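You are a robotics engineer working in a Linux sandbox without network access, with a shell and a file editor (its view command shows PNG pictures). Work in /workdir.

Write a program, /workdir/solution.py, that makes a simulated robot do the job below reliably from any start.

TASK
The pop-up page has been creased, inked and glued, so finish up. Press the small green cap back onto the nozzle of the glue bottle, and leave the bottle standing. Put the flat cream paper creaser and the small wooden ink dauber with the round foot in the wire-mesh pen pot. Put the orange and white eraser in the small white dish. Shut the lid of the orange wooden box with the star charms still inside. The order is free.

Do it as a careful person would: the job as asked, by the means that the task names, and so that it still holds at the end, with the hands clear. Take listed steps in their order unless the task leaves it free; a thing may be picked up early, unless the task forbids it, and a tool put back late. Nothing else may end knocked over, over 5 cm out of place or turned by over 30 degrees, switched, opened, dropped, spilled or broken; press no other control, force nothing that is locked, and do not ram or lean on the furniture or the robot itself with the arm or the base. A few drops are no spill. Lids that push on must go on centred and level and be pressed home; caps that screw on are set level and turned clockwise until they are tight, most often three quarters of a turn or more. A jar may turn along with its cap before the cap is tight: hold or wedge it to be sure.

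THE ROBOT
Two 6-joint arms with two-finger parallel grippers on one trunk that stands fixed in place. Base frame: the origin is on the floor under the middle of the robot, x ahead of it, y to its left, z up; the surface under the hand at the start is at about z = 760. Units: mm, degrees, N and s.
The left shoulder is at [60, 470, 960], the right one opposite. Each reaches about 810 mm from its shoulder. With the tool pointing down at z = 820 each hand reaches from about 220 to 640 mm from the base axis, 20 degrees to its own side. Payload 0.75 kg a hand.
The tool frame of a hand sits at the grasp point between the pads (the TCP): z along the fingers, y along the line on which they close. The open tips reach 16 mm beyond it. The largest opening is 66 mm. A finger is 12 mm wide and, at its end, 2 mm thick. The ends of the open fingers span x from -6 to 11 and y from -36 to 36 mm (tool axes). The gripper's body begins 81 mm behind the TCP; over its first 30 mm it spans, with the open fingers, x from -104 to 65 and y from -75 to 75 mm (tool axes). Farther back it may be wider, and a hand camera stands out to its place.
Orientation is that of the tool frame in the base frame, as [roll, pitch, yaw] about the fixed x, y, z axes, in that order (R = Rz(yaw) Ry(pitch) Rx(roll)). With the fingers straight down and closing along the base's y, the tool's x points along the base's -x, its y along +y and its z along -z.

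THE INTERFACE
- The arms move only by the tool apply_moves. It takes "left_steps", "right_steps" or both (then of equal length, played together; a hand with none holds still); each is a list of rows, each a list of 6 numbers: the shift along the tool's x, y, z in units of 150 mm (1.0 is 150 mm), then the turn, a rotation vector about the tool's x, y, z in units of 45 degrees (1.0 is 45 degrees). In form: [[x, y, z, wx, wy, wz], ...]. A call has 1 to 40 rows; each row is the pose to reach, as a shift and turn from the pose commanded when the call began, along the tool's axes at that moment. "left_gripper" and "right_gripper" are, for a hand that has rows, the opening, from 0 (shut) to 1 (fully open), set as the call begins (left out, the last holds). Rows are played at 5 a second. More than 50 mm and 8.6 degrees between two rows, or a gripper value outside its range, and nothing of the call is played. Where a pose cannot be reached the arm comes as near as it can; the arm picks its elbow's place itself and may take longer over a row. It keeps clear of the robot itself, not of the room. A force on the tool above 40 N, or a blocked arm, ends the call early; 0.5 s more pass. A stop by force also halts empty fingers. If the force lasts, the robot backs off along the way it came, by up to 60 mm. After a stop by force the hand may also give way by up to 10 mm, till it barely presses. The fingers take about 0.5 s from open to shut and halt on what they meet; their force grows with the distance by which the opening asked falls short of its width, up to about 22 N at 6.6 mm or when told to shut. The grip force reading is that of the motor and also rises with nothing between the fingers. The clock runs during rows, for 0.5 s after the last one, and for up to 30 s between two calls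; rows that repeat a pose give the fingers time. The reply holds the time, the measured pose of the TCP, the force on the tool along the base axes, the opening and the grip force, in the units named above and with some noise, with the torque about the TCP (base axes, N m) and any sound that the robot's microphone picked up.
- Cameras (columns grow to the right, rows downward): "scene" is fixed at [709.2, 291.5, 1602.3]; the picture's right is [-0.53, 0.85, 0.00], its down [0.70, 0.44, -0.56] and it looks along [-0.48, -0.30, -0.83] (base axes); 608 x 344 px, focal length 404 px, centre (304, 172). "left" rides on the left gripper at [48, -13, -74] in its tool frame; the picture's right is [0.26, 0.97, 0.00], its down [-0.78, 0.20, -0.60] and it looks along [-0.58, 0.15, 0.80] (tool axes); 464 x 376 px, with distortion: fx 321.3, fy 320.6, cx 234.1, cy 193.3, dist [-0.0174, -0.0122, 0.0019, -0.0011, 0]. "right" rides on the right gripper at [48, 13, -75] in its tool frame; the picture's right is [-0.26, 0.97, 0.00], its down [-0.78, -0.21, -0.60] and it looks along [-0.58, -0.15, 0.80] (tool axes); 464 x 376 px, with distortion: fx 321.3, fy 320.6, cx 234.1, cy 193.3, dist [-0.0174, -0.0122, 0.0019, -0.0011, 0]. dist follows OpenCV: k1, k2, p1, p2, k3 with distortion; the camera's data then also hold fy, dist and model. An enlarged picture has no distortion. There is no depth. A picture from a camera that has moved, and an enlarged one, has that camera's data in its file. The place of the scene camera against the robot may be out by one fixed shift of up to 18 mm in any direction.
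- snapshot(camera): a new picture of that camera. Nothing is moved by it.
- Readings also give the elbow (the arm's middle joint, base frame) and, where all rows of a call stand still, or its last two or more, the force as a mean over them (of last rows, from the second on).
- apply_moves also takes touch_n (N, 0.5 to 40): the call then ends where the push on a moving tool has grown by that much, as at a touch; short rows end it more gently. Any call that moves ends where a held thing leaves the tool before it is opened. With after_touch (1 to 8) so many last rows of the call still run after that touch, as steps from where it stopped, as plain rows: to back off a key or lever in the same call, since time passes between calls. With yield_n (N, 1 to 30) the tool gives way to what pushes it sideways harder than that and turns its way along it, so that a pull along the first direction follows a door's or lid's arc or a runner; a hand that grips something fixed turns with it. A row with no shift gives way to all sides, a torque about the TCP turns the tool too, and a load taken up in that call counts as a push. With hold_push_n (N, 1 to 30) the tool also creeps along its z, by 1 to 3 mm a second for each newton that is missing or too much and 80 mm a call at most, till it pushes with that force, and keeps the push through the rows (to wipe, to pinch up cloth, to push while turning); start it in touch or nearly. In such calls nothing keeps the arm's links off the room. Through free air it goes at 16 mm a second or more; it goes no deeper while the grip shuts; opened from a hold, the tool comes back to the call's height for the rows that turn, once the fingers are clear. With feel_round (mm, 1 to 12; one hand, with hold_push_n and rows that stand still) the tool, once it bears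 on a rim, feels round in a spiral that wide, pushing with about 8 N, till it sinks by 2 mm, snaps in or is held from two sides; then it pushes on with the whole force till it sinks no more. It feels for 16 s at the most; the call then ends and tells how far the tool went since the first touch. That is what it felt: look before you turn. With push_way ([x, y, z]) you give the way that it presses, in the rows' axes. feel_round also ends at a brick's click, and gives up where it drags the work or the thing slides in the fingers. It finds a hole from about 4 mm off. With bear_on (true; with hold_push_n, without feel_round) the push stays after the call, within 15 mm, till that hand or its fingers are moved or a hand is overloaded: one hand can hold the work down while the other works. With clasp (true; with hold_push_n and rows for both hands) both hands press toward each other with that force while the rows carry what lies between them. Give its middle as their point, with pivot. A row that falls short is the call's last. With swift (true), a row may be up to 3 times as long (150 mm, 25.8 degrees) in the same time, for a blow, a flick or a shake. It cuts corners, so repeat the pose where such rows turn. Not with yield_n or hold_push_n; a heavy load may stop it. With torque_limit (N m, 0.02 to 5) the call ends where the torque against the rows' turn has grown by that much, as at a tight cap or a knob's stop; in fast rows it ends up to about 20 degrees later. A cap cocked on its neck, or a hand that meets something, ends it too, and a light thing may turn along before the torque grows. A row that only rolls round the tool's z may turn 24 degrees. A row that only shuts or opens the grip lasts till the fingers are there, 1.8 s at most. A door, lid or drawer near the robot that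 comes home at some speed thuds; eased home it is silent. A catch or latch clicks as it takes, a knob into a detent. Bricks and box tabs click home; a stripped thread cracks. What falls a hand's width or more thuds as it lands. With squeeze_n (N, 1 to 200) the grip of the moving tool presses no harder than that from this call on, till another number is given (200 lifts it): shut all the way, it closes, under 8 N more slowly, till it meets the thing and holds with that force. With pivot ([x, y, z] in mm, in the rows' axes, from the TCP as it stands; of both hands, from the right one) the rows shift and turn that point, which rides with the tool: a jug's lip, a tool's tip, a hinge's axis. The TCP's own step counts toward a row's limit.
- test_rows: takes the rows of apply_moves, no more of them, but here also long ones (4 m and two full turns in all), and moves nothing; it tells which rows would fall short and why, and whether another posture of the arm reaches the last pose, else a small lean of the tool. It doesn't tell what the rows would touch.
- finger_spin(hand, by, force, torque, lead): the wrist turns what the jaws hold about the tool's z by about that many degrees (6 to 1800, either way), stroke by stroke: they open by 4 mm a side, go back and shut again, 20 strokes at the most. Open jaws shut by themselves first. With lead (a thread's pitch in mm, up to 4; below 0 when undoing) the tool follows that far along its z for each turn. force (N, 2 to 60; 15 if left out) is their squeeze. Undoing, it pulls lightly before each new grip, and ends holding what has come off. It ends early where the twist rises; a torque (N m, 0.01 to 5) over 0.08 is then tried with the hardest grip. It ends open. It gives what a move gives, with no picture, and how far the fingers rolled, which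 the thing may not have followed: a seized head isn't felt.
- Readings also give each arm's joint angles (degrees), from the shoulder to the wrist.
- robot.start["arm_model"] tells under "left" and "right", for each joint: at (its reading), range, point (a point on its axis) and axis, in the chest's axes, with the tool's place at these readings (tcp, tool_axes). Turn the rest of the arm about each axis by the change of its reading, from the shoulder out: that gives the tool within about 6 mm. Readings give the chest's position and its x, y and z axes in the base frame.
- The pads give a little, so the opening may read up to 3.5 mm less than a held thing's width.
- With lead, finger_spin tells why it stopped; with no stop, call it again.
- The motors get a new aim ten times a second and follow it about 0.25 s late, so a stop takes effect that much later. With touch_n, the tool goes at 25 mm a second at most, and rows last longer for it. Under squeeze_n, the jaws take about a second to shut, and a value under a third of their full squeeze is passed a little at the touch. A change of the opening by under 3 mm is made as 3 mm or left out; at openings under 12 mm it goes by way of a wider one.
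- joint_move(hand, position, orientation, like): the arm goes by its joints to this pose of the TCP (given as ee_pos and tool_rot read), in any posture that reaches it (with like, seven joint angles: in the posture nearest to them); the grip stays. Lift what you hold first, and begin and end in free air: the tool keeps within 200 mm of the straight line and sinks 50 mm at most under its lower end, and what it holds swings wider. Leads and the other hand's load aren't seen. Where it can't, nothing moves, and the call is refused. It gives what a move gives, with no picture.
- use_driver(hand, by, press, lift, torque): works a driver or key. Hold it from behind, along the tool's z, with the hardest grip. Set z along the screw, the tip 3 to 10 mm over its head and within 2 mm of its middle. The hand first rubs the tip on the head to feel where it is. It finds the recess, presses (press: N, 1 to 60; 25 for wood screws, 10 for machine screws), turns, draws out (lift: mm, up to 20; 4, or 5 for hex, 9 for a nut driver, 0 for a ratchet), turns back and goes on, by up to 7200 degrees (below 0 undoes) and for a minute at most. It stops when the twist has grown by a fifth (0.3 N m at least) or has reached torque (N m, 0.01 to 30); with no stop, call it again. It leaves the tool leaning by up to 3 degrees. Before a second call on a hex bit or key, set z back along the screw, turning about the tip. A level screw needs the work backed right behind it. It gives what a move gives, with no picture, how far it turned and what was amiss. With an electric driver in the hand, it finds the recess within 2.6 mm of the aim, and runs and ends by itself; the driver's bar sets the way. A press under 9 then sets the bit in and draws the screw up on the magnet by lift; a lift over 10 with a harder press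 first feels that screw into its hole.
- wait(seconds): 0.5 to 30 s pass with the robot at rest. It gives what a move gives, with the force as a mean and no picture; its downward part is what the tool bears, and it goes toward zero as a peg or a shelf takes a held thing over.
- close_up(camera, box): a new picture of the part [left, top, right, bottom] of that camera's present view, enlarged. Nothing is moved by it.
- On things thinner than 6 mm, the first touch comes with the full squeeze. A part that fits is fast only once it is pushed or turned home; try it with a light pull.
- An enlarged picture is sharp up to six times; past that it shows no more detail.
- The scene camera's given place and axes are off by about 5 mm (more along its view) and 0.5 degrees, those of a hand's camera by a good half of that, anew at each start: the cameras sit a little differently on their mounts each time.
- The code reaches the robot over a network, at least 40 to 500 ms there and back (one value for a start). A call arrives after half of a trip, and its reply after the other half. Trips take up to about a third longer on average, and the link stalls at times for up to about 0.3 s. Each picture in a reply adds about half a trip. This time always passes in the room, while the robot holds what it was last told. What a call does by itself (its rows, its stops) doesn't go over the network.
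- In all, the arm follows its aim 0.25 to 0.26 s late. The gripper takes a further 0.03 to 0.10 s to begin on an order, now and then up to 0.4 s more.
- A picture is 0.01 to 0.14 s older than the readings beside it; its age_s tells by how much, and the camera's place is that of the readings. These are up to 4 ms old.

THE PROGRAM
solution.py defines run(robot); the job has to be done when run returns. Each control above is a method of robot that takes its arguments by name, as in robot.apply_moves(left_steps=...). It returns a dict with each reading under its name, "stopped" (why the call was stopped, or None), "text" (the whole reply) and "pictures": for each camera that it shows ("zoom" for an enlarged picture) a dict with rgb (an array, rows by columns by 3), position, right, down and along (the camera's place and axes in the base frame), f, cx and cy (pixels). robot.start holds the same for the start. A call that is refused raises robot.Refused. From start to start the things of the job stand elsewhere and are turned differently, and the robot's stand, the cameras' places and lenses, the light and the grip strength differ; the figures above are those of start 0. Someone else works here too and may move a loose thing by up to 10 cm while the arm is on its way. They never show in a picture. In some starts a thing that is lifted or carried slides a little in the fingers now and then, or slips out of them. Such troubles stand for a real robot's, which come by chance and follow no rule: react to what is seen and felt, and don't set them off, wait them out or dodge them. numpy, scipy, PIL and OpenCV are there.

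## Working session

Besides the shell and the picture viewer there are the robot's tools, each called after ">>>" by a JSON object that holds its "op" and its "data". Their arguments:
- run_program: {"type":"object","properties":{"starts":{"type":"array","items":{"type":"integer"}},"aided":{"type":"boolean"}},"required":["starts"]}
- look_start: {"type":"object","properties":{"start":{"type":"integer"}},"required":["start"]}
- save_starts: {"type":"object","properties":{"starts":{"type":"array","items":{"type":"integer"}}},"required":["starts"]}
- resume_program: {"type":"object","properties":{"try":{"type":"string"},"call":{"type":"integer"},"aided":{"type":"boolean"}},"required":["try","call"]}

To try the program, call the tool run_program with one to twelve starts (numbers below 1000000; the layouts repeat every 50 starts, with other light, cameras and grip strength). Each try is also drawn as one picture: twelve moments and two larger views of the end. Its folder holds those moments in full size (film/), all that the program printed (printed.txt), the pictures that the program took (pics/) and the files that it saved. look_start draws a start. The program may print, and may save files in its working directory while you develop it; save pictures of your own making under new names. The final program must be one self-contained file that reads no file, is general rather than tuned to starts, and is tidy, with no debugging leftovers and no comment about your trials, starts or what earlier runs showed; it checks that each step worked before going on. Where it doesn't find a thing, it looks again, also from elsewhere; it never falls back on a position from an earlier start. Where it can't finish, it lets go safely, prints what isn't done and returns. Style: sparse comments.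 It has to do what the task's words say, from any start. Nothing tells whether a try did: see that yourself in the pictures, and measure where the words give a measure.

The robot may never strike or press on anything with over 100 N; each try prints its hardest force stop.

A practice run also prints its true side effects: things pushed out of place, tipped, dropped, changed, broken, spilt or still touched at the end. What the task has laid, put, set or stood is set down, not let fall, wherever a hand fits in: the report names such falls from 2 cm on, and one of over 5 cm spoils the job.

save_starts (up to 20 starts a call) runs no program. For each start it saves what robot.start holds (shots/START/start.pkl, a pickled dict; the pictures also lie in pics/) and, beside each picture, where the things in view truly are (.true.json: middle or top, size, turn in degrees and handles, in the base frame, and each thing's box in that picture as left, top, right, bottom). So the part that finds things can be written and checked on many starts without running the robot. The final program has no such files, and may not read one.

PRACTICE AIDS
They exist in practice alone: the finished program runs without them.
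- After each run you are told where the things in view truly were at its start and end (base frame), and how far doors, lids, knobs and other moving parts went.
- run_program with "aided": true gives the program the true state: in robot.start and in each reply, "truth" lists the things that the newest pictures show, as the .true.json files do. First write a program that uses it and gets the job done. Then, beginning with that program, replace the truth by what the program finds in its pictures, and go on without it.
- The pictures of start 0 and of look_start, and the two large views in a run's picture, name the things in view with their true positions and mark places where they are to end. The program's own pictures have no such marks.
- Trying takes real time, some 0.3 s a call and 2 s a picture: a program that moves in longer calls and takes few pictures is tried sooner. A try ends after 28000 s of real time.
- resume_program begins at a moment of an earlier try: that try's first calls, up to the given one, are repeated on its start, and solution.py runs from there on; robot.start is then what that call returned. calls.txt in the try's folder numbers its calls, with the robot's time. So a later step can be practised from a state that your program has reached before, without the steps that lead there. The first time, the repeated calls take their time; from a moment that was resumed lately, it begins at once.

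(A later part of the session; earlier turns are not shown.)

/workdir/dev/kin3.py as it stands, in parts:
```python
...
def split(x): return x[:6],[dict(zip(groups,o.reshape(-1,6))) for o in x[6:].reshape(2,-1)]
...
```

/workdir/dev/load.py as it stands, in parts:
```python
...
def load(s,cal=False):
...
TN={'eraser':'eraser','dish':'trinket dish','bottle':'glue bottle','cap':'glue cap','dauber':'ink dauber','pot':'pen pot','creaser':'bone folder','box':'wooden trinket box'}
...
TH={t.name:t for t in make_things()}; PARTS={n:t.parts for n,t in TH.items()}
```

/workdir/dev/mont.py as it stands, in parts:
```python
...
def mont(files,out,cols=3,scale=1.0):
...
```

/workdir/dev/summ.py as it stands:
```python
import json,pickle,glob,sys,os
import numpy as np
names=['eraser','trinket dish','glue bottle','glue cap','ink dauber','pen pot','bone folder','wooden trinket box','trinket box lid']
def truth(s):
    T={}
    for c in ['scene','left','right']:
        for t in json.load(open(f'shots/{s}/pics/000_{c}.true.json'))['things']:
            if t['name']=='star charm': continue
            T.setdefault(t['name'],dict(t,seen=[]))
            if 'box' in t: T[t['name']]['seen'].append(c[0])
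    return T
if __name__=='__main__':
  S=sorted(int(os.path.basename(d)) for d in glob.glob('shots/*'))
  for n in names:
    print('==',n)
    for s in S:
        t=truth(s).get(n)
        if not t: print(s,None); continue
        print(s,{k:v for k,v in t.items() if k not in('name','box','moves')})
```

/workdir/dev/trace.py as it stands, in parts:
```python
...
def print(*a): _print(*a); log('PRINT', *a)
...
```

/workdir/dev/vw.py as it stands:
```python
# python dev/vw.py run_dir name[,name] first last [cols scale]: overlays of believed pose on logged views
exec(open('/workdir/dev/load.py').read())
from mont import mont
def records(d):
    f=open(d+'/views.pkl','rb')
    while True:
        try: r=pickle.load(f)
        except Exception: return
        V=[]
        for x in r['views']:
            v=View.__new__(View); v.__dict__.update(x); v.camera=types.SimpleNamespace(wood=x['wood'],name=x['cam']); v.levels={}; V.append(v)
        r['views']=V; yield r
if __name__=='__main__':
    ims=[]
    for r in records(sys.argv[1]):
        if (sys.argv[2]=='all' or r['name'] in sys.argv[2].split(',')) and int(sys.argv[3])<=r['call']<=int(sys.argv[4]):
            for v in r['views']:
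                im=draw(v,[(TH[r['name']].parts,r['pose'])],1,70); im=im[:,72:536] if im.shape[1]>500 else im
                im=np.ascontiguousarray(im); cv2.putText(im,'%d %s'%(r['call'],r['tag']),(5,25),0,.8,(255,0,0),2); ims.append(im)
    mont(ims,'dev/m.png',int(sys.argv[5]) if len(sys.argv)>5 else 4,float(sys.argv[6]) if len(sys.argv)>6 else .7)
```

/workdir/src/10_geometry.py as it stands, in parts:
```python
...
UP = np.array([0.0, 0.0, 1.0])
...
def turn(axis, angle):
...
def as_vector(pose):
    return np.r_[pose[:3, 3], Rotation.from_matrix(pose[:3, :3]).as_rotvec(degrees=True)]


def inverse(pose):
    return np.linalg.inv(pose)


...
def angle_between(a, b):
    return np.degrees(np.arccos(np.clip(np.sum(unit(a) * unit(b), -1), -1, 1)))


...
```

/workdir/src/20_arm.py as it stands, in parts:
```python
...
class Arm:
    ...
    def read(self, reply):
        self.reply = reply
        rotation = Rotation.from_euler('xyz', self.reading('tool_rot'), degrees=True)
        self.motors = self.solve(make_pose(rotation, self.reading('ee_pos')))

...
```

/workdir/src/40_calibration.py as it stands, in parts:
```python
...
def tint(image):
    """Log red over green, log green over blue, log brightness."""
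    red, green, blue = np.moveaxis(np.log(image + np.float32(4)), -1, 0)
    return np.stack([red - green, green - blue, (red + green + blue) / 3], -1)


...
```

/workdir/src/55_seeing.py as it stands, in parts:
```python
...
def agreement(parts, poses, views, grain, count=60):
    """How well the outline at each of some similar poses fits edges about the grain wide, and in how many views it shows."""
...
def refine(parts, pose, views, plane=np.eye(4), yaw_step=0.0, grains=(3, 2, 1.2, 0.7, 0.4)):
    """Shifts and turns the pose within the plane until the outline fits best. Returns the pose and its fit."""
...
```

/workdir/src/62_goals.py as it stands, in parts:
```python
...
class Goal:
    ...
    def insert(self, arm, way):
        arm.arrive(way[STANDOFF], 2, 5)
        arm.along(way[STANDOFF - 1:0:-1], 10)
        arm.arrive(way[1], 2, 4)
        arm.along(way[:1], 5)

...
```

```bash
cd /workdir; for s in 0 1 2 3 4 5; do echo == $s; sed -n '/^bottle/,/^reached cap/p' runs/020_start$s/trace.txt | grep -v -E "sunk|grip|put|   at " | sed -E 's/ dq .*//; s/ y-?[0-9.]+ / /g; s/ @[0-9]+//g; s/\.0//g' | paste -sd' ' | sed 's/ #/\n#/g' | tr -s ' ' | cut -c1-170; grep -E "PRINT|END" runs/020_start$s/trace.txt; done
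```

```text
== 0
bottle [476.6 -76.5 760. ]
#130 standoff cap [476.3 -76.6 940.2] F [13.8 16.7 -0.4] w 11.5 true [469, -73, 951] t3 true [470, -72, 845] t0 true [469, -73, 924] t4 true [470, -73, 845] t0
#136 pulled cap [475.4 -77.8 917.9] F [ 0.3 1.8 -8.2] w 11.5 true [469, -73, 929] t4 true [470, -73, 845] t0
#142 press 5 cap [475.5 -76.3 912.8] F [ 2.7 1.7 15.4] w 11.5 true [469, -73, 923] t2 true [470, -73, 845] t0
#146 pulled cap [475.1 -77.1 918.2] F [ 0.3 1. -8.3] w 11.5 true [469, -73, 929] t2 true [470, -73, 845] t0 call 151 apply_moves None ['heard: snap']
#152 press 9 cap [472.6 -74.6 911.6] F [ 3.4 1.9 20.1] w 11.5 true [466, -72, 923] t2 true [468, -72, 845] t1
#156 pulled cap [472.2 -76.7 915.3] F [ 0.3 0.2 -9.1] w 11.5 true [466, -73, 927] t2 true [467, -74, 849] t1 FAST at 9
#159 down cap [473.2 -75.8 911.5] F [ 2.3 2.2 10.9] w 11.5 true [467, -72, 923] t1 true [468, -74, 845] t1 reached cap True true [468, -75, 922] t0 | true [468, -75, 845]
PRINT All done.
END t283 calls 166 real 405 cpu 61
== 1
bottle [446.4 -49.6 760. ]
#131 standoff cap [446.5 -49.5 944. ] F [ 13.6 -18.9 -2.2] w 10.9 true [449, -50, 954] t9 true [449, -51, 845] t0 true [448, -49, 924] t4 true [449, -50, 845] t1
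#137 pulled cap [444.2 -45.9 917.6] F [ 0.6 -0.1 -8.2] w 10.9 true [447, -48, 930] t3 true [449, -50, 845] t1
#143 press 5 cap [445.1 -46.8 912.7] F [ 3.9 -4.7 12.3] w 10.9 true [448, -48, 923] t2 true [448, -50, 845] t1
#147 pulled cap [444.4 -46.9 919. ] F [ 2.1 -2.6 -7.4] w 10.9 true [447, -48, 930] t2 true [449, -50, 845] t1 call 152 apply_moves None ['heard: snap']
#153 press 9 cap [444.1 -47. 911.8] F [ 5.3 -7.1 19.9] w 10.9 true [447, -49, 922] t1 true [448, -50, 845] t1
#157 pulled cap [441.5 -44.2 912.2] F [ 2.5 -4. -9. ] w 10.9 true [445, -46, 923] t1 true [444, -46, 845] t1
#163 press 13 cap [439.5 -43.6 911.7] F [-1.1 1.8 18. ] w 10.9 true [443, -46, 922] t1 true [444, -47, 845] t1
#167 pulled cap [437.7 -42.3 912. ] F [-0.1 -0.5 -9.2] w 10.9 true [441, -44, 924] t1 true [441, -45, 846] t1
#173 press 17 cap [436.7 -40.7 911.5] F [ 7.1 -9.5 24.6] w 10.9 true [440, -43, 923] t2 true [441, -45, 845] t1
#177 pulled cap [436. -40.9 918.6] F [ 7.3 -7. -5.1] w 10.9 true [440, -43, 930] t2 true [441, -45, 852] t2 FAST at 17
#180 down cap [436.5 -41.3 911.3] F [ 0.7 -1.3 8.4] w 10.9 true [440, -44, 922] t1 true [440, -44, 845] t0 reached cap True true [439, -44, 922] t0 | true [439, -44, 845]
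PRINT All done.
END t314 calls 187 real 426 cpu 58
== 2
bottle [531. -90.5 760. ]
#267 standoff cap [530.8 -90.4 944.6] F [15.1 7.7 -2. ] w 10.2 true [526, -90, 958] t4 true [525, -89, 845] t0 true [526, -90, 924] t3 true [525, -89, 845] t0
#273 pulled cap [529.3 -90.5 914.5] F [ 0.1 1.1 -9. ] w 10.2 true [525, -90, 928] t3 true [525, -89, 845] t0 call 278 apply_moves None ['heard: snap']
#279 press 5 cap [530.5 -92.3 909.5] F [11.8 6.5 16.5] w 10.2 true [526, -91, 922] t2 true [525, -90, 845] t1
#283 pulled cap [530.7 -94.1 913.1] F [-1.1 0.8 -8.8] w 10.2 true [526, -93, 926] t1 true [525, -92, 849] t1 FAST at 5
#286 down cap [532.5 -91.2 909.7] F [13.8 5.9 13.8] w 10.2 true [528, -90, 923] t1 true [526, -91, 845] t2 reached cap True true [523, -92, 922] t0 | true [523, -92, 845]
PRINT Trying again: the lid is still open.
PRINT Trying again: the lid is still open.
PRINT Trying again: the lid is still open.
PRINT Trying again: the lid is still open.
PRINT Trying again: the lid is still open.
PRINT Trying again: the lid is still open.
PRINT Trying again: the lid is still open.
PRINT Trying again: the lid is still open.
PRINT Trying again: the lid is still open.
PRINT Trying again: the lid is still open.
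PRINT Trying again: the lid is still open.
PRINT Trying again: the lid is still open.
PRINT Trying again: the lid is still open.
PRINT Trying again: the lid is still open.
PRINT Trying again: the lid is still open.
PRINT Trying again: the lid is still open.
PRINT Not done: shut the lid of the box.
END t697 calls 447 real 778 cpu 119
== 3
bottle [416.5 -86. 760. ]
#156 standoff cap [417. -85.7 942.3] F [-13.7 -16.1 -3.4] w 10.9 true [422, -92, 957] t0 true [421, -92, 845] t0 true [425, -93, 927] t10 true [423, -93, 845] t1
#162 pulled cap [418.6 -86.8 918.6] F [-0.6 -0.1 -8.2] w 10.9 true [424, -93, 934] t10 true [421, -92, 845] t0
#168 press 5 cap [418.4 -86.6 908.3] F [ 4.4 6. 13. ] w 10.9 true [424, -92, 923] t4 true [422, -92, 845] t1
#172 pulled cap [417.2 -86.4 914.9] F [-0.2 -0.5 -7.5] w 10.9 true [423, -92, 930] t4 true [421, -92, 845] t0
#178 press 9 cap [416.3 -86. 908.6] F [-2.5 -2.3 14.4] w 10.9 true [422, -91, 923] t3 true [421, -92, 845] t0 call 181 apply_moves None ['heard: snap']
#182 pulled cap [414.2 -86.7 911.9] F [ 0.1 0.3 -9.6] w 10.9 true [420, -92, 927] t1 true [418, -93, 850] t1 FAST at 9
#185 down cap [415.5 -85.4 907.7] F [ 4. 5.5 14.2] w 10.9 true [421, -91, 923] t1 true [419, -92, 845] t2 reached cap True true [417, -94, 922] t0 | true [417, -94, 845] 
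PRINT Trying again: the lid is still open.
PRINT All done.
END t291 calls 192 real 416 cpu 67
== 4
bottle [ 469.2 -126.2 760. ]
#136 standoff cap [ 470.2 -126.7 943.3] F [18.5 15.2 3.9] w 10.5 true [463, -126, 958] t1 true [462, -125, 845] t0 true [462, -126, 924] t3 true [462, -126, 845] t0
#142 pulled cap [ 468.6 -127.6 918.5] F [-1.2 -0.5 -7.4] w 10.5 true [462, -126, 933] t3 true [462, -125, 845] t0
#148 press 5 cap [ 469.4 -125.9 909.6] F [ 7.2 5.2 15.4] w 10.2 true [462, -125, 923] t1 true [462, -125, 845] t0
#152 pulled cap [ 468.9 -126.2 917.7] F [-2.2 -1.3 -7.4] w 10.2 true [463, -125, 933] t1 true [462, -126, 845] t0
#158 press 9 cap [ 468.7 -125.7 909.6] F [ 5.4 3.5 19.7] w 10.2 true [462, -124, 923] t1 true [462, -125, 845] t0
#162 pulled cap [ 468.5 -125.7 918.2] F [-2. -0.6 -8.1] w 10.2 true [462, -124, 933] t1 true [462, -125, 845] t0 call 167 apply_moves None ['heard: snap']
#168 press 13 cap [ 467.9 -126.3 908.4] F [ 4. 2.5 23.7] w 10.2 true [461, -125, 922] t1 true [462, -125, 845] t0
#172 pulled cap [ 466.4 -126. 913.8] F [-0.8 -1.4 -9.5] w 10.2 true [460, -124, 929] t1 true [460, -125, 851] t1 FAST at 13
#175 down cap [ 467.8 -125. 908.5] F [ 9.3 6.8 14.4] w 10.2 true [461, -123, 923] t1 true [461, -125, 845] t1 reached cap True true [460, -126, 922] t0 | true [460, -126,
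PRINT All done.
END t354 calls 182 real 468 cpu 68
== 5
bottle [ 474.5 -132.4 760. ]
#175 standoff cap [ 474. -132.8 942.2] F [0.6 0.2 4.5] w 10.6 true [473, -139, 952] t1 true [473, -137, 845] t0 true [473, -138, 923] t3 true [473, -138, 845] t0
#181 pulled cap [ 472.7 -133.2 917.7] F [ 1. 1.2 -9.1] w 10.6 true [472, -138, 928] t4 true [472, -138, 845] t0
#187 press 5 cap [ 472.7 -132.3 913.3] F [-6.1 -6.7 8.3] w 10.6 true [472, -137, 923] t3 true [472, -138, 845] t0
#191 pulled cap [ 472.5 -132. 921.4] F [-1.1 -0.9 -7.5] w 10.6 true [471, -137, 932] t3 true [473, -137, 845] t0 call 195 apply_moves None ['heard: snap']
#197 press 9 cap [ 473. -131. 912.] F [ 9.4 6.7 23.5] w 10.6 true [472, -136, 922] t1 true [472, -137, 845] t0
#201 pulled cap [ 471.8 -131.6 917. ] F [ -4. -4.1 -10.7] w 10.6 true [471, -137, 928] t1 true [471, -138, 851] t1 FAST at 9
#204 down cap [ 471.8 -130.9 912.2] F [ 0.7 0.7 11.7] w 10.6 true [471, -136, 922] t1 true [470, -137, 845] t1 reached cap True true [470, -138, 922] t0 | true [470, -138
PRINT Trying again: the lid is still open.
PRINT Trying again: the lid is still open.
PRINT All done.
END t375 calls 211 real 494 cpu 73
```

```bash
cd /workdir; for s in 0 1 2 3 4 5; do echo == $s; grep -E "^plan cap|picked|slid|standoff|track bottle" runs/020_start$s/trace.txt | cut -c1-175; done; grep -E "^lid|approach|identify box" runs/020_start2/trace.txt | head -12 | cut -c1-150;  grep -E "^lid" runs/020_start[35]/trace.txt | paste -sd' '
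```

```text
== 0
plan cap OnNozzle 3.5 right [20.2 35.1 -0.3  0.3]
#119 picked t237 right tip [429.6   4.6 955.1] F [ 0.5  1.8 -8.5] w 11.5
   track bottle True [-0.4  0.   0. ] fit 0.42/0.38 call 123 [476.6 -76.3 845. ] y0 t0 true [470.0, -72.0, 845.0] y-3.0 t0 @123
   track bottle True [ 0.  -0.2  0. ] fit 0.42/0.38 call 127 [476.6 -76.5 845. ] y0 t0 true [470.0, -72.0, 845.0] y-3.0 t0 @127
   slid [ 0.2  0.1  0.1 -0.6  1.7 -0. ] fit 0.41>0.45 call 129 [476.8 -76.6 952.2] y-14 t2 true [470.0, -73.0, 952.0] y-103.0 t2 @129
#130 standoff cap [476.3 -76.6 940.2] F [13.8 16.7 -0.4] w 11.5 dq [0.23, -2.85, 0.51, -0.85, -0.72, 0.75]
== 1
plan cap OnNozzle 2.8 left [-2.1 31.4 -0.3  0.9]
#117 picked t242 left tip [417.6  24.3 962.7] F [ 2.1 -0.5 -7.8] w 10.9
   track bottle True [-0.2 -0.5  0. ] fit 0.46/0.34 call 121 [446.4 -49.8 845. ] y0 t0 true [449.0, -51.0, 845.0] y-98.0 t0 @121
   track bottle True [0.  0.2 0. ] fit 0.48/0.34 call 125 [446.4 -49.6 845. ] y0 t0 true [449.0, -51.0, 845.0] y-98.0 t0 @125
   slid [ 0.2 -0.   0.5  0.3  8.4  0.1] fit 0.27>0.40 call 127 [445.9 -50.5 948. ] y-53 t9 true [448.0, -51.0, 949.0] y-143.0 t0 @127
#131 standoff cap [446.5 -49.5 944. ] F [ 13.6 -18.9  -2.2] w 10.9 dq [0.08, -2.74, -0.26, -0.2, 0.21, 0.18]
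== 2
plan cap OnNozzle 6.1 right [32.4 41.4  0.   1. ]
#254 picked t420 right tip [474.3   1.8 964.2] F [ 0.5  1.1 -8.5] w 10.2
   track bottle True [-0.4 -0.4  0. ] fit 0.49/0.36 call 258 [531.1 -90.5 845. ] y0 t0 true [525.0, -89.0, 845.0] y49.0 t0 @258
   track bottle True [-0.1  0.   0. ] fit 0.49/0.36 call 262 [531.  -90.5 845. ] y0 t0 true [525.0, -89.0, 845.0] y49.0 t0 @262
   slid [-0.5 -0.3 -1.6 -1.8  2.9 -0. ] fit 0.30>0.50 call 264 [531.9 -90.7 952.1] y55 t3 true [526.0, -90.0, 953.0] y-33.0 t0 @264
#267 standoff cap [530.8 -90.4 944.6] F [15.1  7.7 -2. ] w 10.2 dq [-0.07, -2.63, -0.36, 0.12, -0.17, -0.05]
== 3
plan cap OnNozzle 7.8 right [44.9  7.7  1.2  0.7]
#144 picked t253 right tip [421.3 -46.5 962.8] F [11.7 12.9 -1. ] w 10.9
   track bottle True [-0.4  0.   0. ] fit 0.44/0.38 call 148 [416.3 -85.8 845. ] y0 t0 true [421.0, -92.0, 845.0] y106.0 t0 @148
   track bottle True [ 0.2 -0.2  0. ] fit 0.42/0.38 call 152 [416.5 -86.  845. ] y0 t0 true [421.0, -92.0, 845.0] y106.0 t0 @152
   slid [ 0.1  0.  -2.8  0.3 -0.3  0. ] fit 0.19>0.45 call 154 [414.4 -86.4 947.5] y-11 t0 true [419.0, -93.0, 950.0] y-101.0 t1 @154
#156 standoff cap [417.  -85.7 942.3] F [-13.7 -16.1  -3.4] w 10.9 dq [-0.34, -0.18, -1.1, -0.07, 0.25, -0.52]
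== 4
plan cap OnNozzle 0.3 right [58.7 11.   0.1  0.2]
#119 picked t271 right tip [447.7 -45.4 957.5] F [-7.8 -8.2 -7.3] w 10.5
   track bottle True [-0.2 -0.2  0. ] fit 0.46/0.33 call 123 [ 469.2 -126.   845. ] y0 t0 true [462.0, -125.0, 845.0] y-30.0 t0 @123
   track bottle True [ 0.  -0.2  0. ] fit 0.46/0.33 call 127 [ 469.2 -126.2  845. ] y0 t0 true [462.0, -125.0, 845.0] y-30.0 t0 @127
   slid [ 0.   0.  -2.6 -0.3  0.2 -0. ] fit 0.24>0.45 call 129 [ 470.1 -128.1  947.6] y-33 t1 true [463.0, -128.0, 949.0] y-124.0 t1 @129
#136 standoff cap [ 470.2 -126.7  943.3] F [18.5 15.2  3.9] w 10.5 dq [-0.01, -2.33, -0.16, 0.14, -0.17, -0.08]
== 5
plan cap OnNozzle 0.5 right [65.2 13.1 -0.   0.3]
#160 picked t321 right tip [444.  -38.  959.3] F [-0.9 -3.  -9.8] w 10.6
   track bottle True [-0.4 -0.7  0. ] fit 0.45/0.36 call 164 [ 474.4 -132.9  845. ] y0 t0 true [473.0, -137.0, 845.0] y159.0 t0 @164
   track bottle True [0.1 0.5 0. ] fit 0.45/0.36 call 168 [ 474.5 -132.4  845. ] y0 t0 true [473.0, -137.0, 845.0] y159.0 t0 @168
   slid [ 0.4  0.9  0.6  1.1 -0.5 -0. ] fit 0.36>0.46 call 170 [ 475.5 -133.1  952.1] y-73 t1 true [473.0, -139.0, 952.0] y-164.0 t0 @170
#175 standoff cap [ 474.  -132.8  942.2] F [0.6 0.2 4.5] w 10.6 dq [-0.11, -0.08, -0.35, -0.01, -0.13, -0.09]
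lid 106
identify box True [ 500.4 -180.5  807.6] y0 t0 0.42 106 true [480.0, -180.0, 774.0] y-90.0 t0 @78
   approach [-171.    -7.3   -2. ] cost 0.9 q [  31.  -31.   43.   -3.   71. -157.] tilt 7
lid 120
   approach [-170.7   -9.3   -2.5] cost 0.9 q [  30.  -32.   48.   -4.   66. -158.] tilt 9
lid 118
   approach [-171.    -7.3   -1.6] cost 0.7 q [  30.  -30.   44.   -3.   69. -158.] tilt 7
lid 118
   approach [-170.7   -7.8   -1.5] cost 0.8 q [  30.  -31.   45.   -3.   69. -158.] tilt 8
lid 118
   approach [-170.6   -7.7   -1.6] cost 0.7 q [  30.  -31.   45.   -3.   69. -158.] tilt 8
lid 118
runs/020_start3/trace.txt:lid 108 runs/020_start3/trace.txt:lid 6 runs/020_start3/trace.txt:lid 0 runs/020_start5/trace.txt:lid 110 runs/020_start5/trace.txt:lid 118 runs/020_start5/trace.txt:lid 120 runs/020_start5/trace.txt:lid 0
```

```bash
cd /workdir && cat > dev/mv1.py <<'EOF'
exec(open('/workdir/dev/load.py').read())
def moves(d):
    f=open(d+'/moves.pkl','rb')
    while True:
        try: yield pickle.load(f)
        except Exception: return
np.set_printoptions(precision=2)
if __name__=='__main__':
    for m in moves(sys.argv[1]):
        if int(sys.argv[2])<=m['call']<=int(sys.argv[3]): print(m['call'],m['by'][:6],len(m['rows']),'want',m['wanted'][:5] if m['wanted'] is not None and m['by']=='settle' else '','got',(m['m1']-m['m0'])[:5],'lag',(m['c1']-m['m1'])[:5])
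EOF
python3 dev/mv1.py runs/020_start4 108 137; python3 dev/mv1.py runs/020_start3 146 157
```

```text
110 follow 1 want  got [-0.11 -0.6   0.27 -0.38  0.01] lag [-0.21 -2.45 -1.11 -0.07  0.34]
111 follow 6 want  got [ 0.07  6.24 -2.34  0.26 -3.55] lag [ 0.16 -0.49 -0.65  0.02 -0.24]
112 settle 2 want [ 0.   -0.43  0.    0.    0.  ] got [ 0.03 -0.01 -0.39  0.07  0.11] lag [ 0.13 -3.08 -0.26 -0.05 -0.35]
113 settle 2 want [ 0.    0.    0.   -0.17  0.11] got [ 0.02 -0.14 -0.1  -0.33  0.16] lag [ 0.11 -2.94 -0.16  0.08  0.12]
114 follow 5 want  got [ 0.11  1.53 -0.24  0.13 -1.28] lag [ 0.04 -0.37 -0.66  0.15  0.02]
115 settle 2 want [ 0.   -0.35  0.   -0.22  0.24] got [-0.01  0.1  -0.49 -0.28  0.84] lag [ 0.05 -3.13 -0.17 -0.02 -0.43]
116 settle 2 want [ 0.    0.   -0.39  0.    0.29] got [ 0.01 -0.26 -0.28 -0.02  0.24] lag [ 0.04 -2.86 -0.69  0.01  0.23]
117 settle 2 want [ 0.    0.    0.26  0.   -0.15] got [ 0.03 -0.15  0.46 -0.24 -0.28] lag [ 0.01 -2.71 -0.22  0.25 -0.05]
118 grip 5 want  got [ 0.02 -0.13  0.21  0.07 -0.28] lag [-0.01 -2.59 -0.43  0.18  0.23]
119 follow 15 want  got [ -0.42 -13.03 -12.13   0.04  25.11] lag [-0.1  -1.61 -1.03  0.03  0.21]
120 follow 8 want  got [ -5.66 -10.82  17.78  -5.33  -6.33] lag [-0.1  -2.76  0.42 -0.16 -0.4 ]
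124 follow 1 want  got [-0.28  0.44  1.79 -0.06 -2.01] lag [ 0.1  -0.17 -0.17 -0.17 -0.19]
130 follow 1 want  got [ 0.3  -0.36  0.31 -0.41 -0.28] lag [ 0.09 -2.76 -0.21  0.12 -0.14]
131 settle 2 want [ 0.   -0.38  0.    0.17 -0.17] got [ 0.06 -0.49  0.05  0.11  0.01] lag [ 0.04 -2.65 -0.26  0.18 -0.35]
132 settle 2 want [ 0.    0.    0.    0.   -0.22] got [-0.   -0.04 -0.09 -0.03 -0.48] lag [ 0.04 -2.61 -0.16  0.2  -0.09]
133 settle 2 want [0.   0.   0.   0.   0.32] got [ 0.03 -0.09 -0.07  0.06  0.45] lag [ 0.01 -2.52 -0.09  0.15  0.04]
134 settle 2 want [ 0.    0.28  0.   -0.16  0.  ] got [ 0.02  0.47  0.05 -0.08  0.12] lag [-0.   -0.28 -0.14 -0.15 -0.08]
135 settle 2 want [ 0.    0.    0.   -0.13 -0.2 ] got [-0.01  0.38 -0.1  -0.04  0.04] lag [ 0.01 -0.66 -0.04 -0.24 -0.4 ]
136 settle 2 want [ 0.   -0.51  0.    0.   -0.12] got [ 0.02 -0.61  0.12 -0.38 -0.35] lag [-0.01 -2.33 -0.16  0.14 -0.17]
149 follow 1 want  got [ 0.1   0.93  1.34  0.26 -1.7 ] lag [ 0.07  0.18 -0.73  0.05  0.18]
155 follow 1 want  got [ 0.11  0.42 -0.9  -0.08  1.14] lag [-0.37  0.06 -1.69  0.25  0.75]
156 settle 2 want [ 0.    0.   -0.56 -0.47  0.  ] got [-0.03  0.23 -1.15 -0.47  0.49] lag [-0.34 -0.18 -1.1  -0.07  0.25]
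```

```bash
cd /workdir && grep -n -E "^lid|grip 66" runs/020_start2/trace.txt | sed -n 3,6p; grep -n -E "^lid|grip 66" runs/020_start[35]/trace.txt | cut -c1-60; ls runs/020_start2/pics | grep png | sed -n 40,56p | paste -sd' '; cat dev/mont.py; sed -n 90,100p runs/020_start2/calls.txt
```

```text
13:lid 106
22:#96 grip 66 t199 right tip [ 468.2 -177.8  954.5] F [5.5 4.  2. ] w 66.0
23:lid 120
31:#115 grip 66 t226 right tip [ 459.6 -185.   953.8] F [6.7 7.7 3.4] w 65.7
runs/020_start3/trace.txt:3:#15 grip 66 t15 left tip [ 234.8
runs/020_start3/trace.txt:4:#47 grip 66 t74 right tip [ 232.
runs/020_start3/trace.txt:13:lid 108
runs/020_start3/trace.txt:22:#96 grip 66 t190 right tip [ 40
runs/020_start3/trace.txt:23:lid 6
runs/020_start3/trace.txt:31:#115 grip 66 t218 right tip [ 4
runs/020_start3/trace.txt:32:lid 0
runs/020_start5/trace.txt:3:#17 grip 66 t19 left tip [ 234.5
runs/020_start5/trace.txt:4:#49 grip 66 t84 right tip [ 233.
runs/020_start5/trace.txt:13:lid 110
runs/020_start5/trace.txt:22:#97 grip 66 t211 right tip [ 41
runs/020_start5/trace.txt:23:lid 118
runs/020_start5/trace.txt:31:#117 grip 66 t249 right tip [ 4
runs/020_start5/trace.txt:32:lid 120
runs/020_start5/trace.txt:40:#136 grip 66 t286 right tip [ 4
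runs/020_start5/trace.txt:41:lid 0
096_zoom.png 102_zoom.png 103_zoom.png 104_zoom.png 107_zoom.png 108_zoom.png 109_zoom.png 119_zoom.png 120_zoom.png 124_zoom.png 125_zoom.png 126_zoom.png 128_zoom.png 129_zoom.png 130_zoom.png 140_zoom.png 141_zoom.png
import sys,cv2,numpy as np
def mont(files,out,cols=3,scale=1.0):
    ims=[cv2.imread(f) if isinstance(f,str) else f for f in files]
    h=max(i.shape[0] for i in ims);w=max(i.shape[1] for i in ims)
    rows=(len(ims)+cols-1)//cols
    M=np.zeros((rows*h,cols*w,3),np.uint8)
    for k,i in enumerate(ims):
        M[(k//cols)*h:(k//cols)*h+i.shape[0],(k%cols)*w:(k%cols)*w+i.shape[1]]=i
    if scale!=1: M=cv2.resize(M,None,fx=scale,fy=scale,interpolation=cv2.INTER_AREA if scale<1 else cv2.INTER_CUBIC)
    cv2.imwrite(out,M)
if __name__=='__main__':
    mont(sys.argv[4:],sys.argv[1],int(sys.argv[2]),float(sys.argv[3]))
90 186.8 s apply_moves
91 191.1 s apply_moves
92 192.1 s apply_moves
93 193.3 s apply_moves
94 194.3 s apply_moves
95 197.2 s apply_moves
96 199.3 s apply_moves
97 199.4 s close_up
98 199.6 s close_up
99 202.4 s apply_moves
100 204.1 s apply_moves
```

```bash
cd /workdir && cat > dev/pic.py <<'EOF'
# python dev/pic.py cols scale run_dir call call ... [run_dir call ...]: montage of the pictures of those calls
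import sys,glob; sys.path.insert(0,'/workdir/dev')
from mont import mont
F=[]
for a in sys.argv[3:]:
    if not a.isdigit():
        d=a; calls=[l.split() for l in open(d+'/calls.txt') if l[0].isdigit()]; C=[int(c[0]) for c in calls if c[-1]=='close_up']; P=sorted(glob.glob(d+'/pics/*_zoom.png'),key=lambda p:int(p.split('/')[-1].split('_')[0]))
    else: F.append(P[C.index(int(a))])
mont(F,'/workdir/dev/m.png',int(sys.argv[1]),float(sys.argv[2]))
EOF
python3 dev/pic.py 4 0.6 runs/020_start2 97 98 runs/020_start3 97 98 runs/020_start5 98 99 runs/020_start0 97 98
```

```text
(no output)
```

View /workdir/dev/m.png

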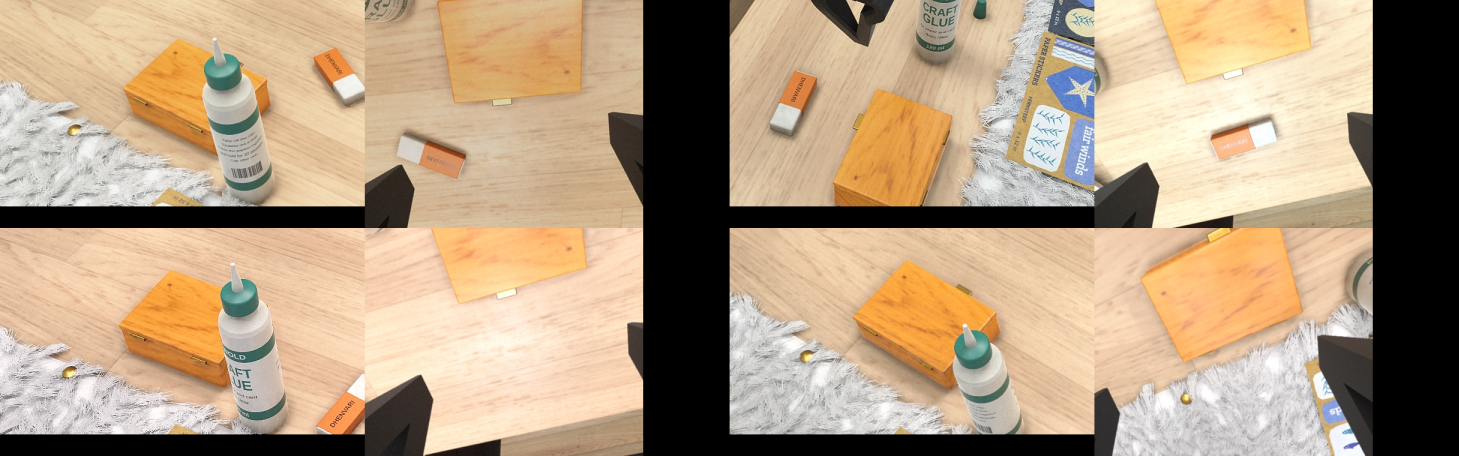

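```bash
cd /workdir && cat > dev/inh1.py <<'EOF'
exec(open('/workdir/dev/vw.py').read().split("if __name__")[0])
for d in sys.argv[1:]:
  for r in records(d):
    if r['tag']!='load': continue
    t=TH[r['name']]; tool,h=r['tool']; V=r['views']; p0=tool@h; pl=tool@turn('x',90)
    grains=[g for g in (3,3,2,1.2,.7,.4) if g<t.size/8]
    p1,f1=refine(t.parts,p0,V,pl,0,grains); p2,f2=refine(t.parts,p1,V,pl,min(400/t.size,12),grains)
    T=r['truth'][TN[t.name]]; tl=lambda p:angle_between(p[:3,2],UP)
    print(d[5:],t.name,'f0 %.2f f1 %.2f f2 %.2f'%(agreement(t.parts,p0[None],V,1.,100)[0][0],f1,f2),'shift',as_vector(inverse(p0)@p1)[:3],'tilt %.0f %.0f true %d'%(tl(p1),tl(p2),T['tilt']),['%.2f'%agreement(t.parts,p2[None],[v],1.,100)[0][0] for v in V])
EOF
python3 dev/inh1.py runs/019_start* runs/020_start*; python3 - <<'EOF'
import cv2,numpy as np,glob
exec(open('/workdir/dev/load.py').read())
np.set_printoptions(precision=2)
im=cv2.imread('/workdir/dev/m.png')[...,::-1].astype(np.float32)
for box,wood in (((520,50),(500,150)),((1230,30),(1250,180)),((510,255),(480,360)),((1220,300),(1330,250)),((165,80),(80,40))):
    g=lambda p:im[p[1]-6:p[1]+6,p[0]-6:p[0]+6].mean((0,1)); print(g(box),g(wood),tint(g(box))-tint(g(wood)))
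EOF
```

```text
019_start0 eraser f0 0.21 f1 0.27 f2 0.27 shift [4.  0.  2.8] tilt 0 1 true 0 ['0.27', '0.21']
019_start0 cap f0 0.35 f1 0.49 f2 0.49 shift [1.  0.4 1. ] tilt 1 1 true 0 ['0.53', '0.36']
019_start0 dauber f0 0.21 f1 0.37 f2 0.18 shift [ 0.7 -0.9 -1.4] tilt 1 12 true 1 ['0.18', '0.13']
019_start0 creaser f0 0.11 f1 0.17 f2 0.17 shift [-2.4  0.   0.2] tilt 86 85 true 85 ['0.20', '0.11']
019_start4 eraser f0 0.23 f1 0.34 f2 0.32 shift [-0.4 -0.  -2. ] tilt 0 5 true 1 ['0.31', '0.26']
019_start4 cap f0 0.21 f1 0.44 f2 0.44 shift [-0.4 -0.6 -2.8] tilt 0 1 true 1 ['0.48', '0.29']
019_start4 dauber f0 0.42 f1 0.43 f2 0.41 shift [-0.6 -0.1 -0.2] tilt 1 2 true 1 ['0.35', '0.38']
019_start4 creaser f0 0.05 f1 0.19 f2 0.23 shift [-1.3 -0.  -2.7] tilt 90 90 true 90 ['0.36', '0.05']
020_start0 cap f0 0.41 f1 0.44 f2 0.44 shift [ 0.5  0.2 -0.1] tilt 0 2 true 2 ['0.48', '0.32']
020_start1 cap f0 0.27 f1 0.38 f2 0.40 shift [ 0.4 -0.   1.3] tilt 0 9 true 0 ['0.34', '0.36']
020_start2 cap f0 0.30 f1 0.49 f2 0.50 shift [ 0.1  0.  -1.6] tilt 0 3 true 0 ['0.54', '0.37']
020_start3 cap f0 0.19 f1 0.45 f2 0.45 shift [ 0.  -0.  -2.8] tilt 0 0 true 1 ['0.52', '0.30']
020_start4 cap f0 0.24 f1 0.45 f2 0.44 shift [ 0.1  0.1 -2.8] tilt 0 1 true 1 ['0.50', '0.28']
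020_start5 cap f0 0.36 f1 0.45 f2 0.46 shift [0.4 0.8 0.6] tilt 0 1 true 0 ['0.47', '0.36']
[217.22 168.34 110.09] [215.19 196.9  170.26] [ 0.16  0.27 -0.19]
[254.29 212.62 142.31] [249.33 232.01 202.12] [ 0.11  0.26 -0.14]
[254.19 196.69 130.47] [254.03 235.12 211.25] [ 0.18  0.3  -0.22]
[254.61 187.9  119.85] [241.99 204.96 170.19] [ 0.14  0.26 -0.13]
[234.26 156.28  59.67] [235.18 210.23 171.28] [ 0.29  0.72 -0.44]
```

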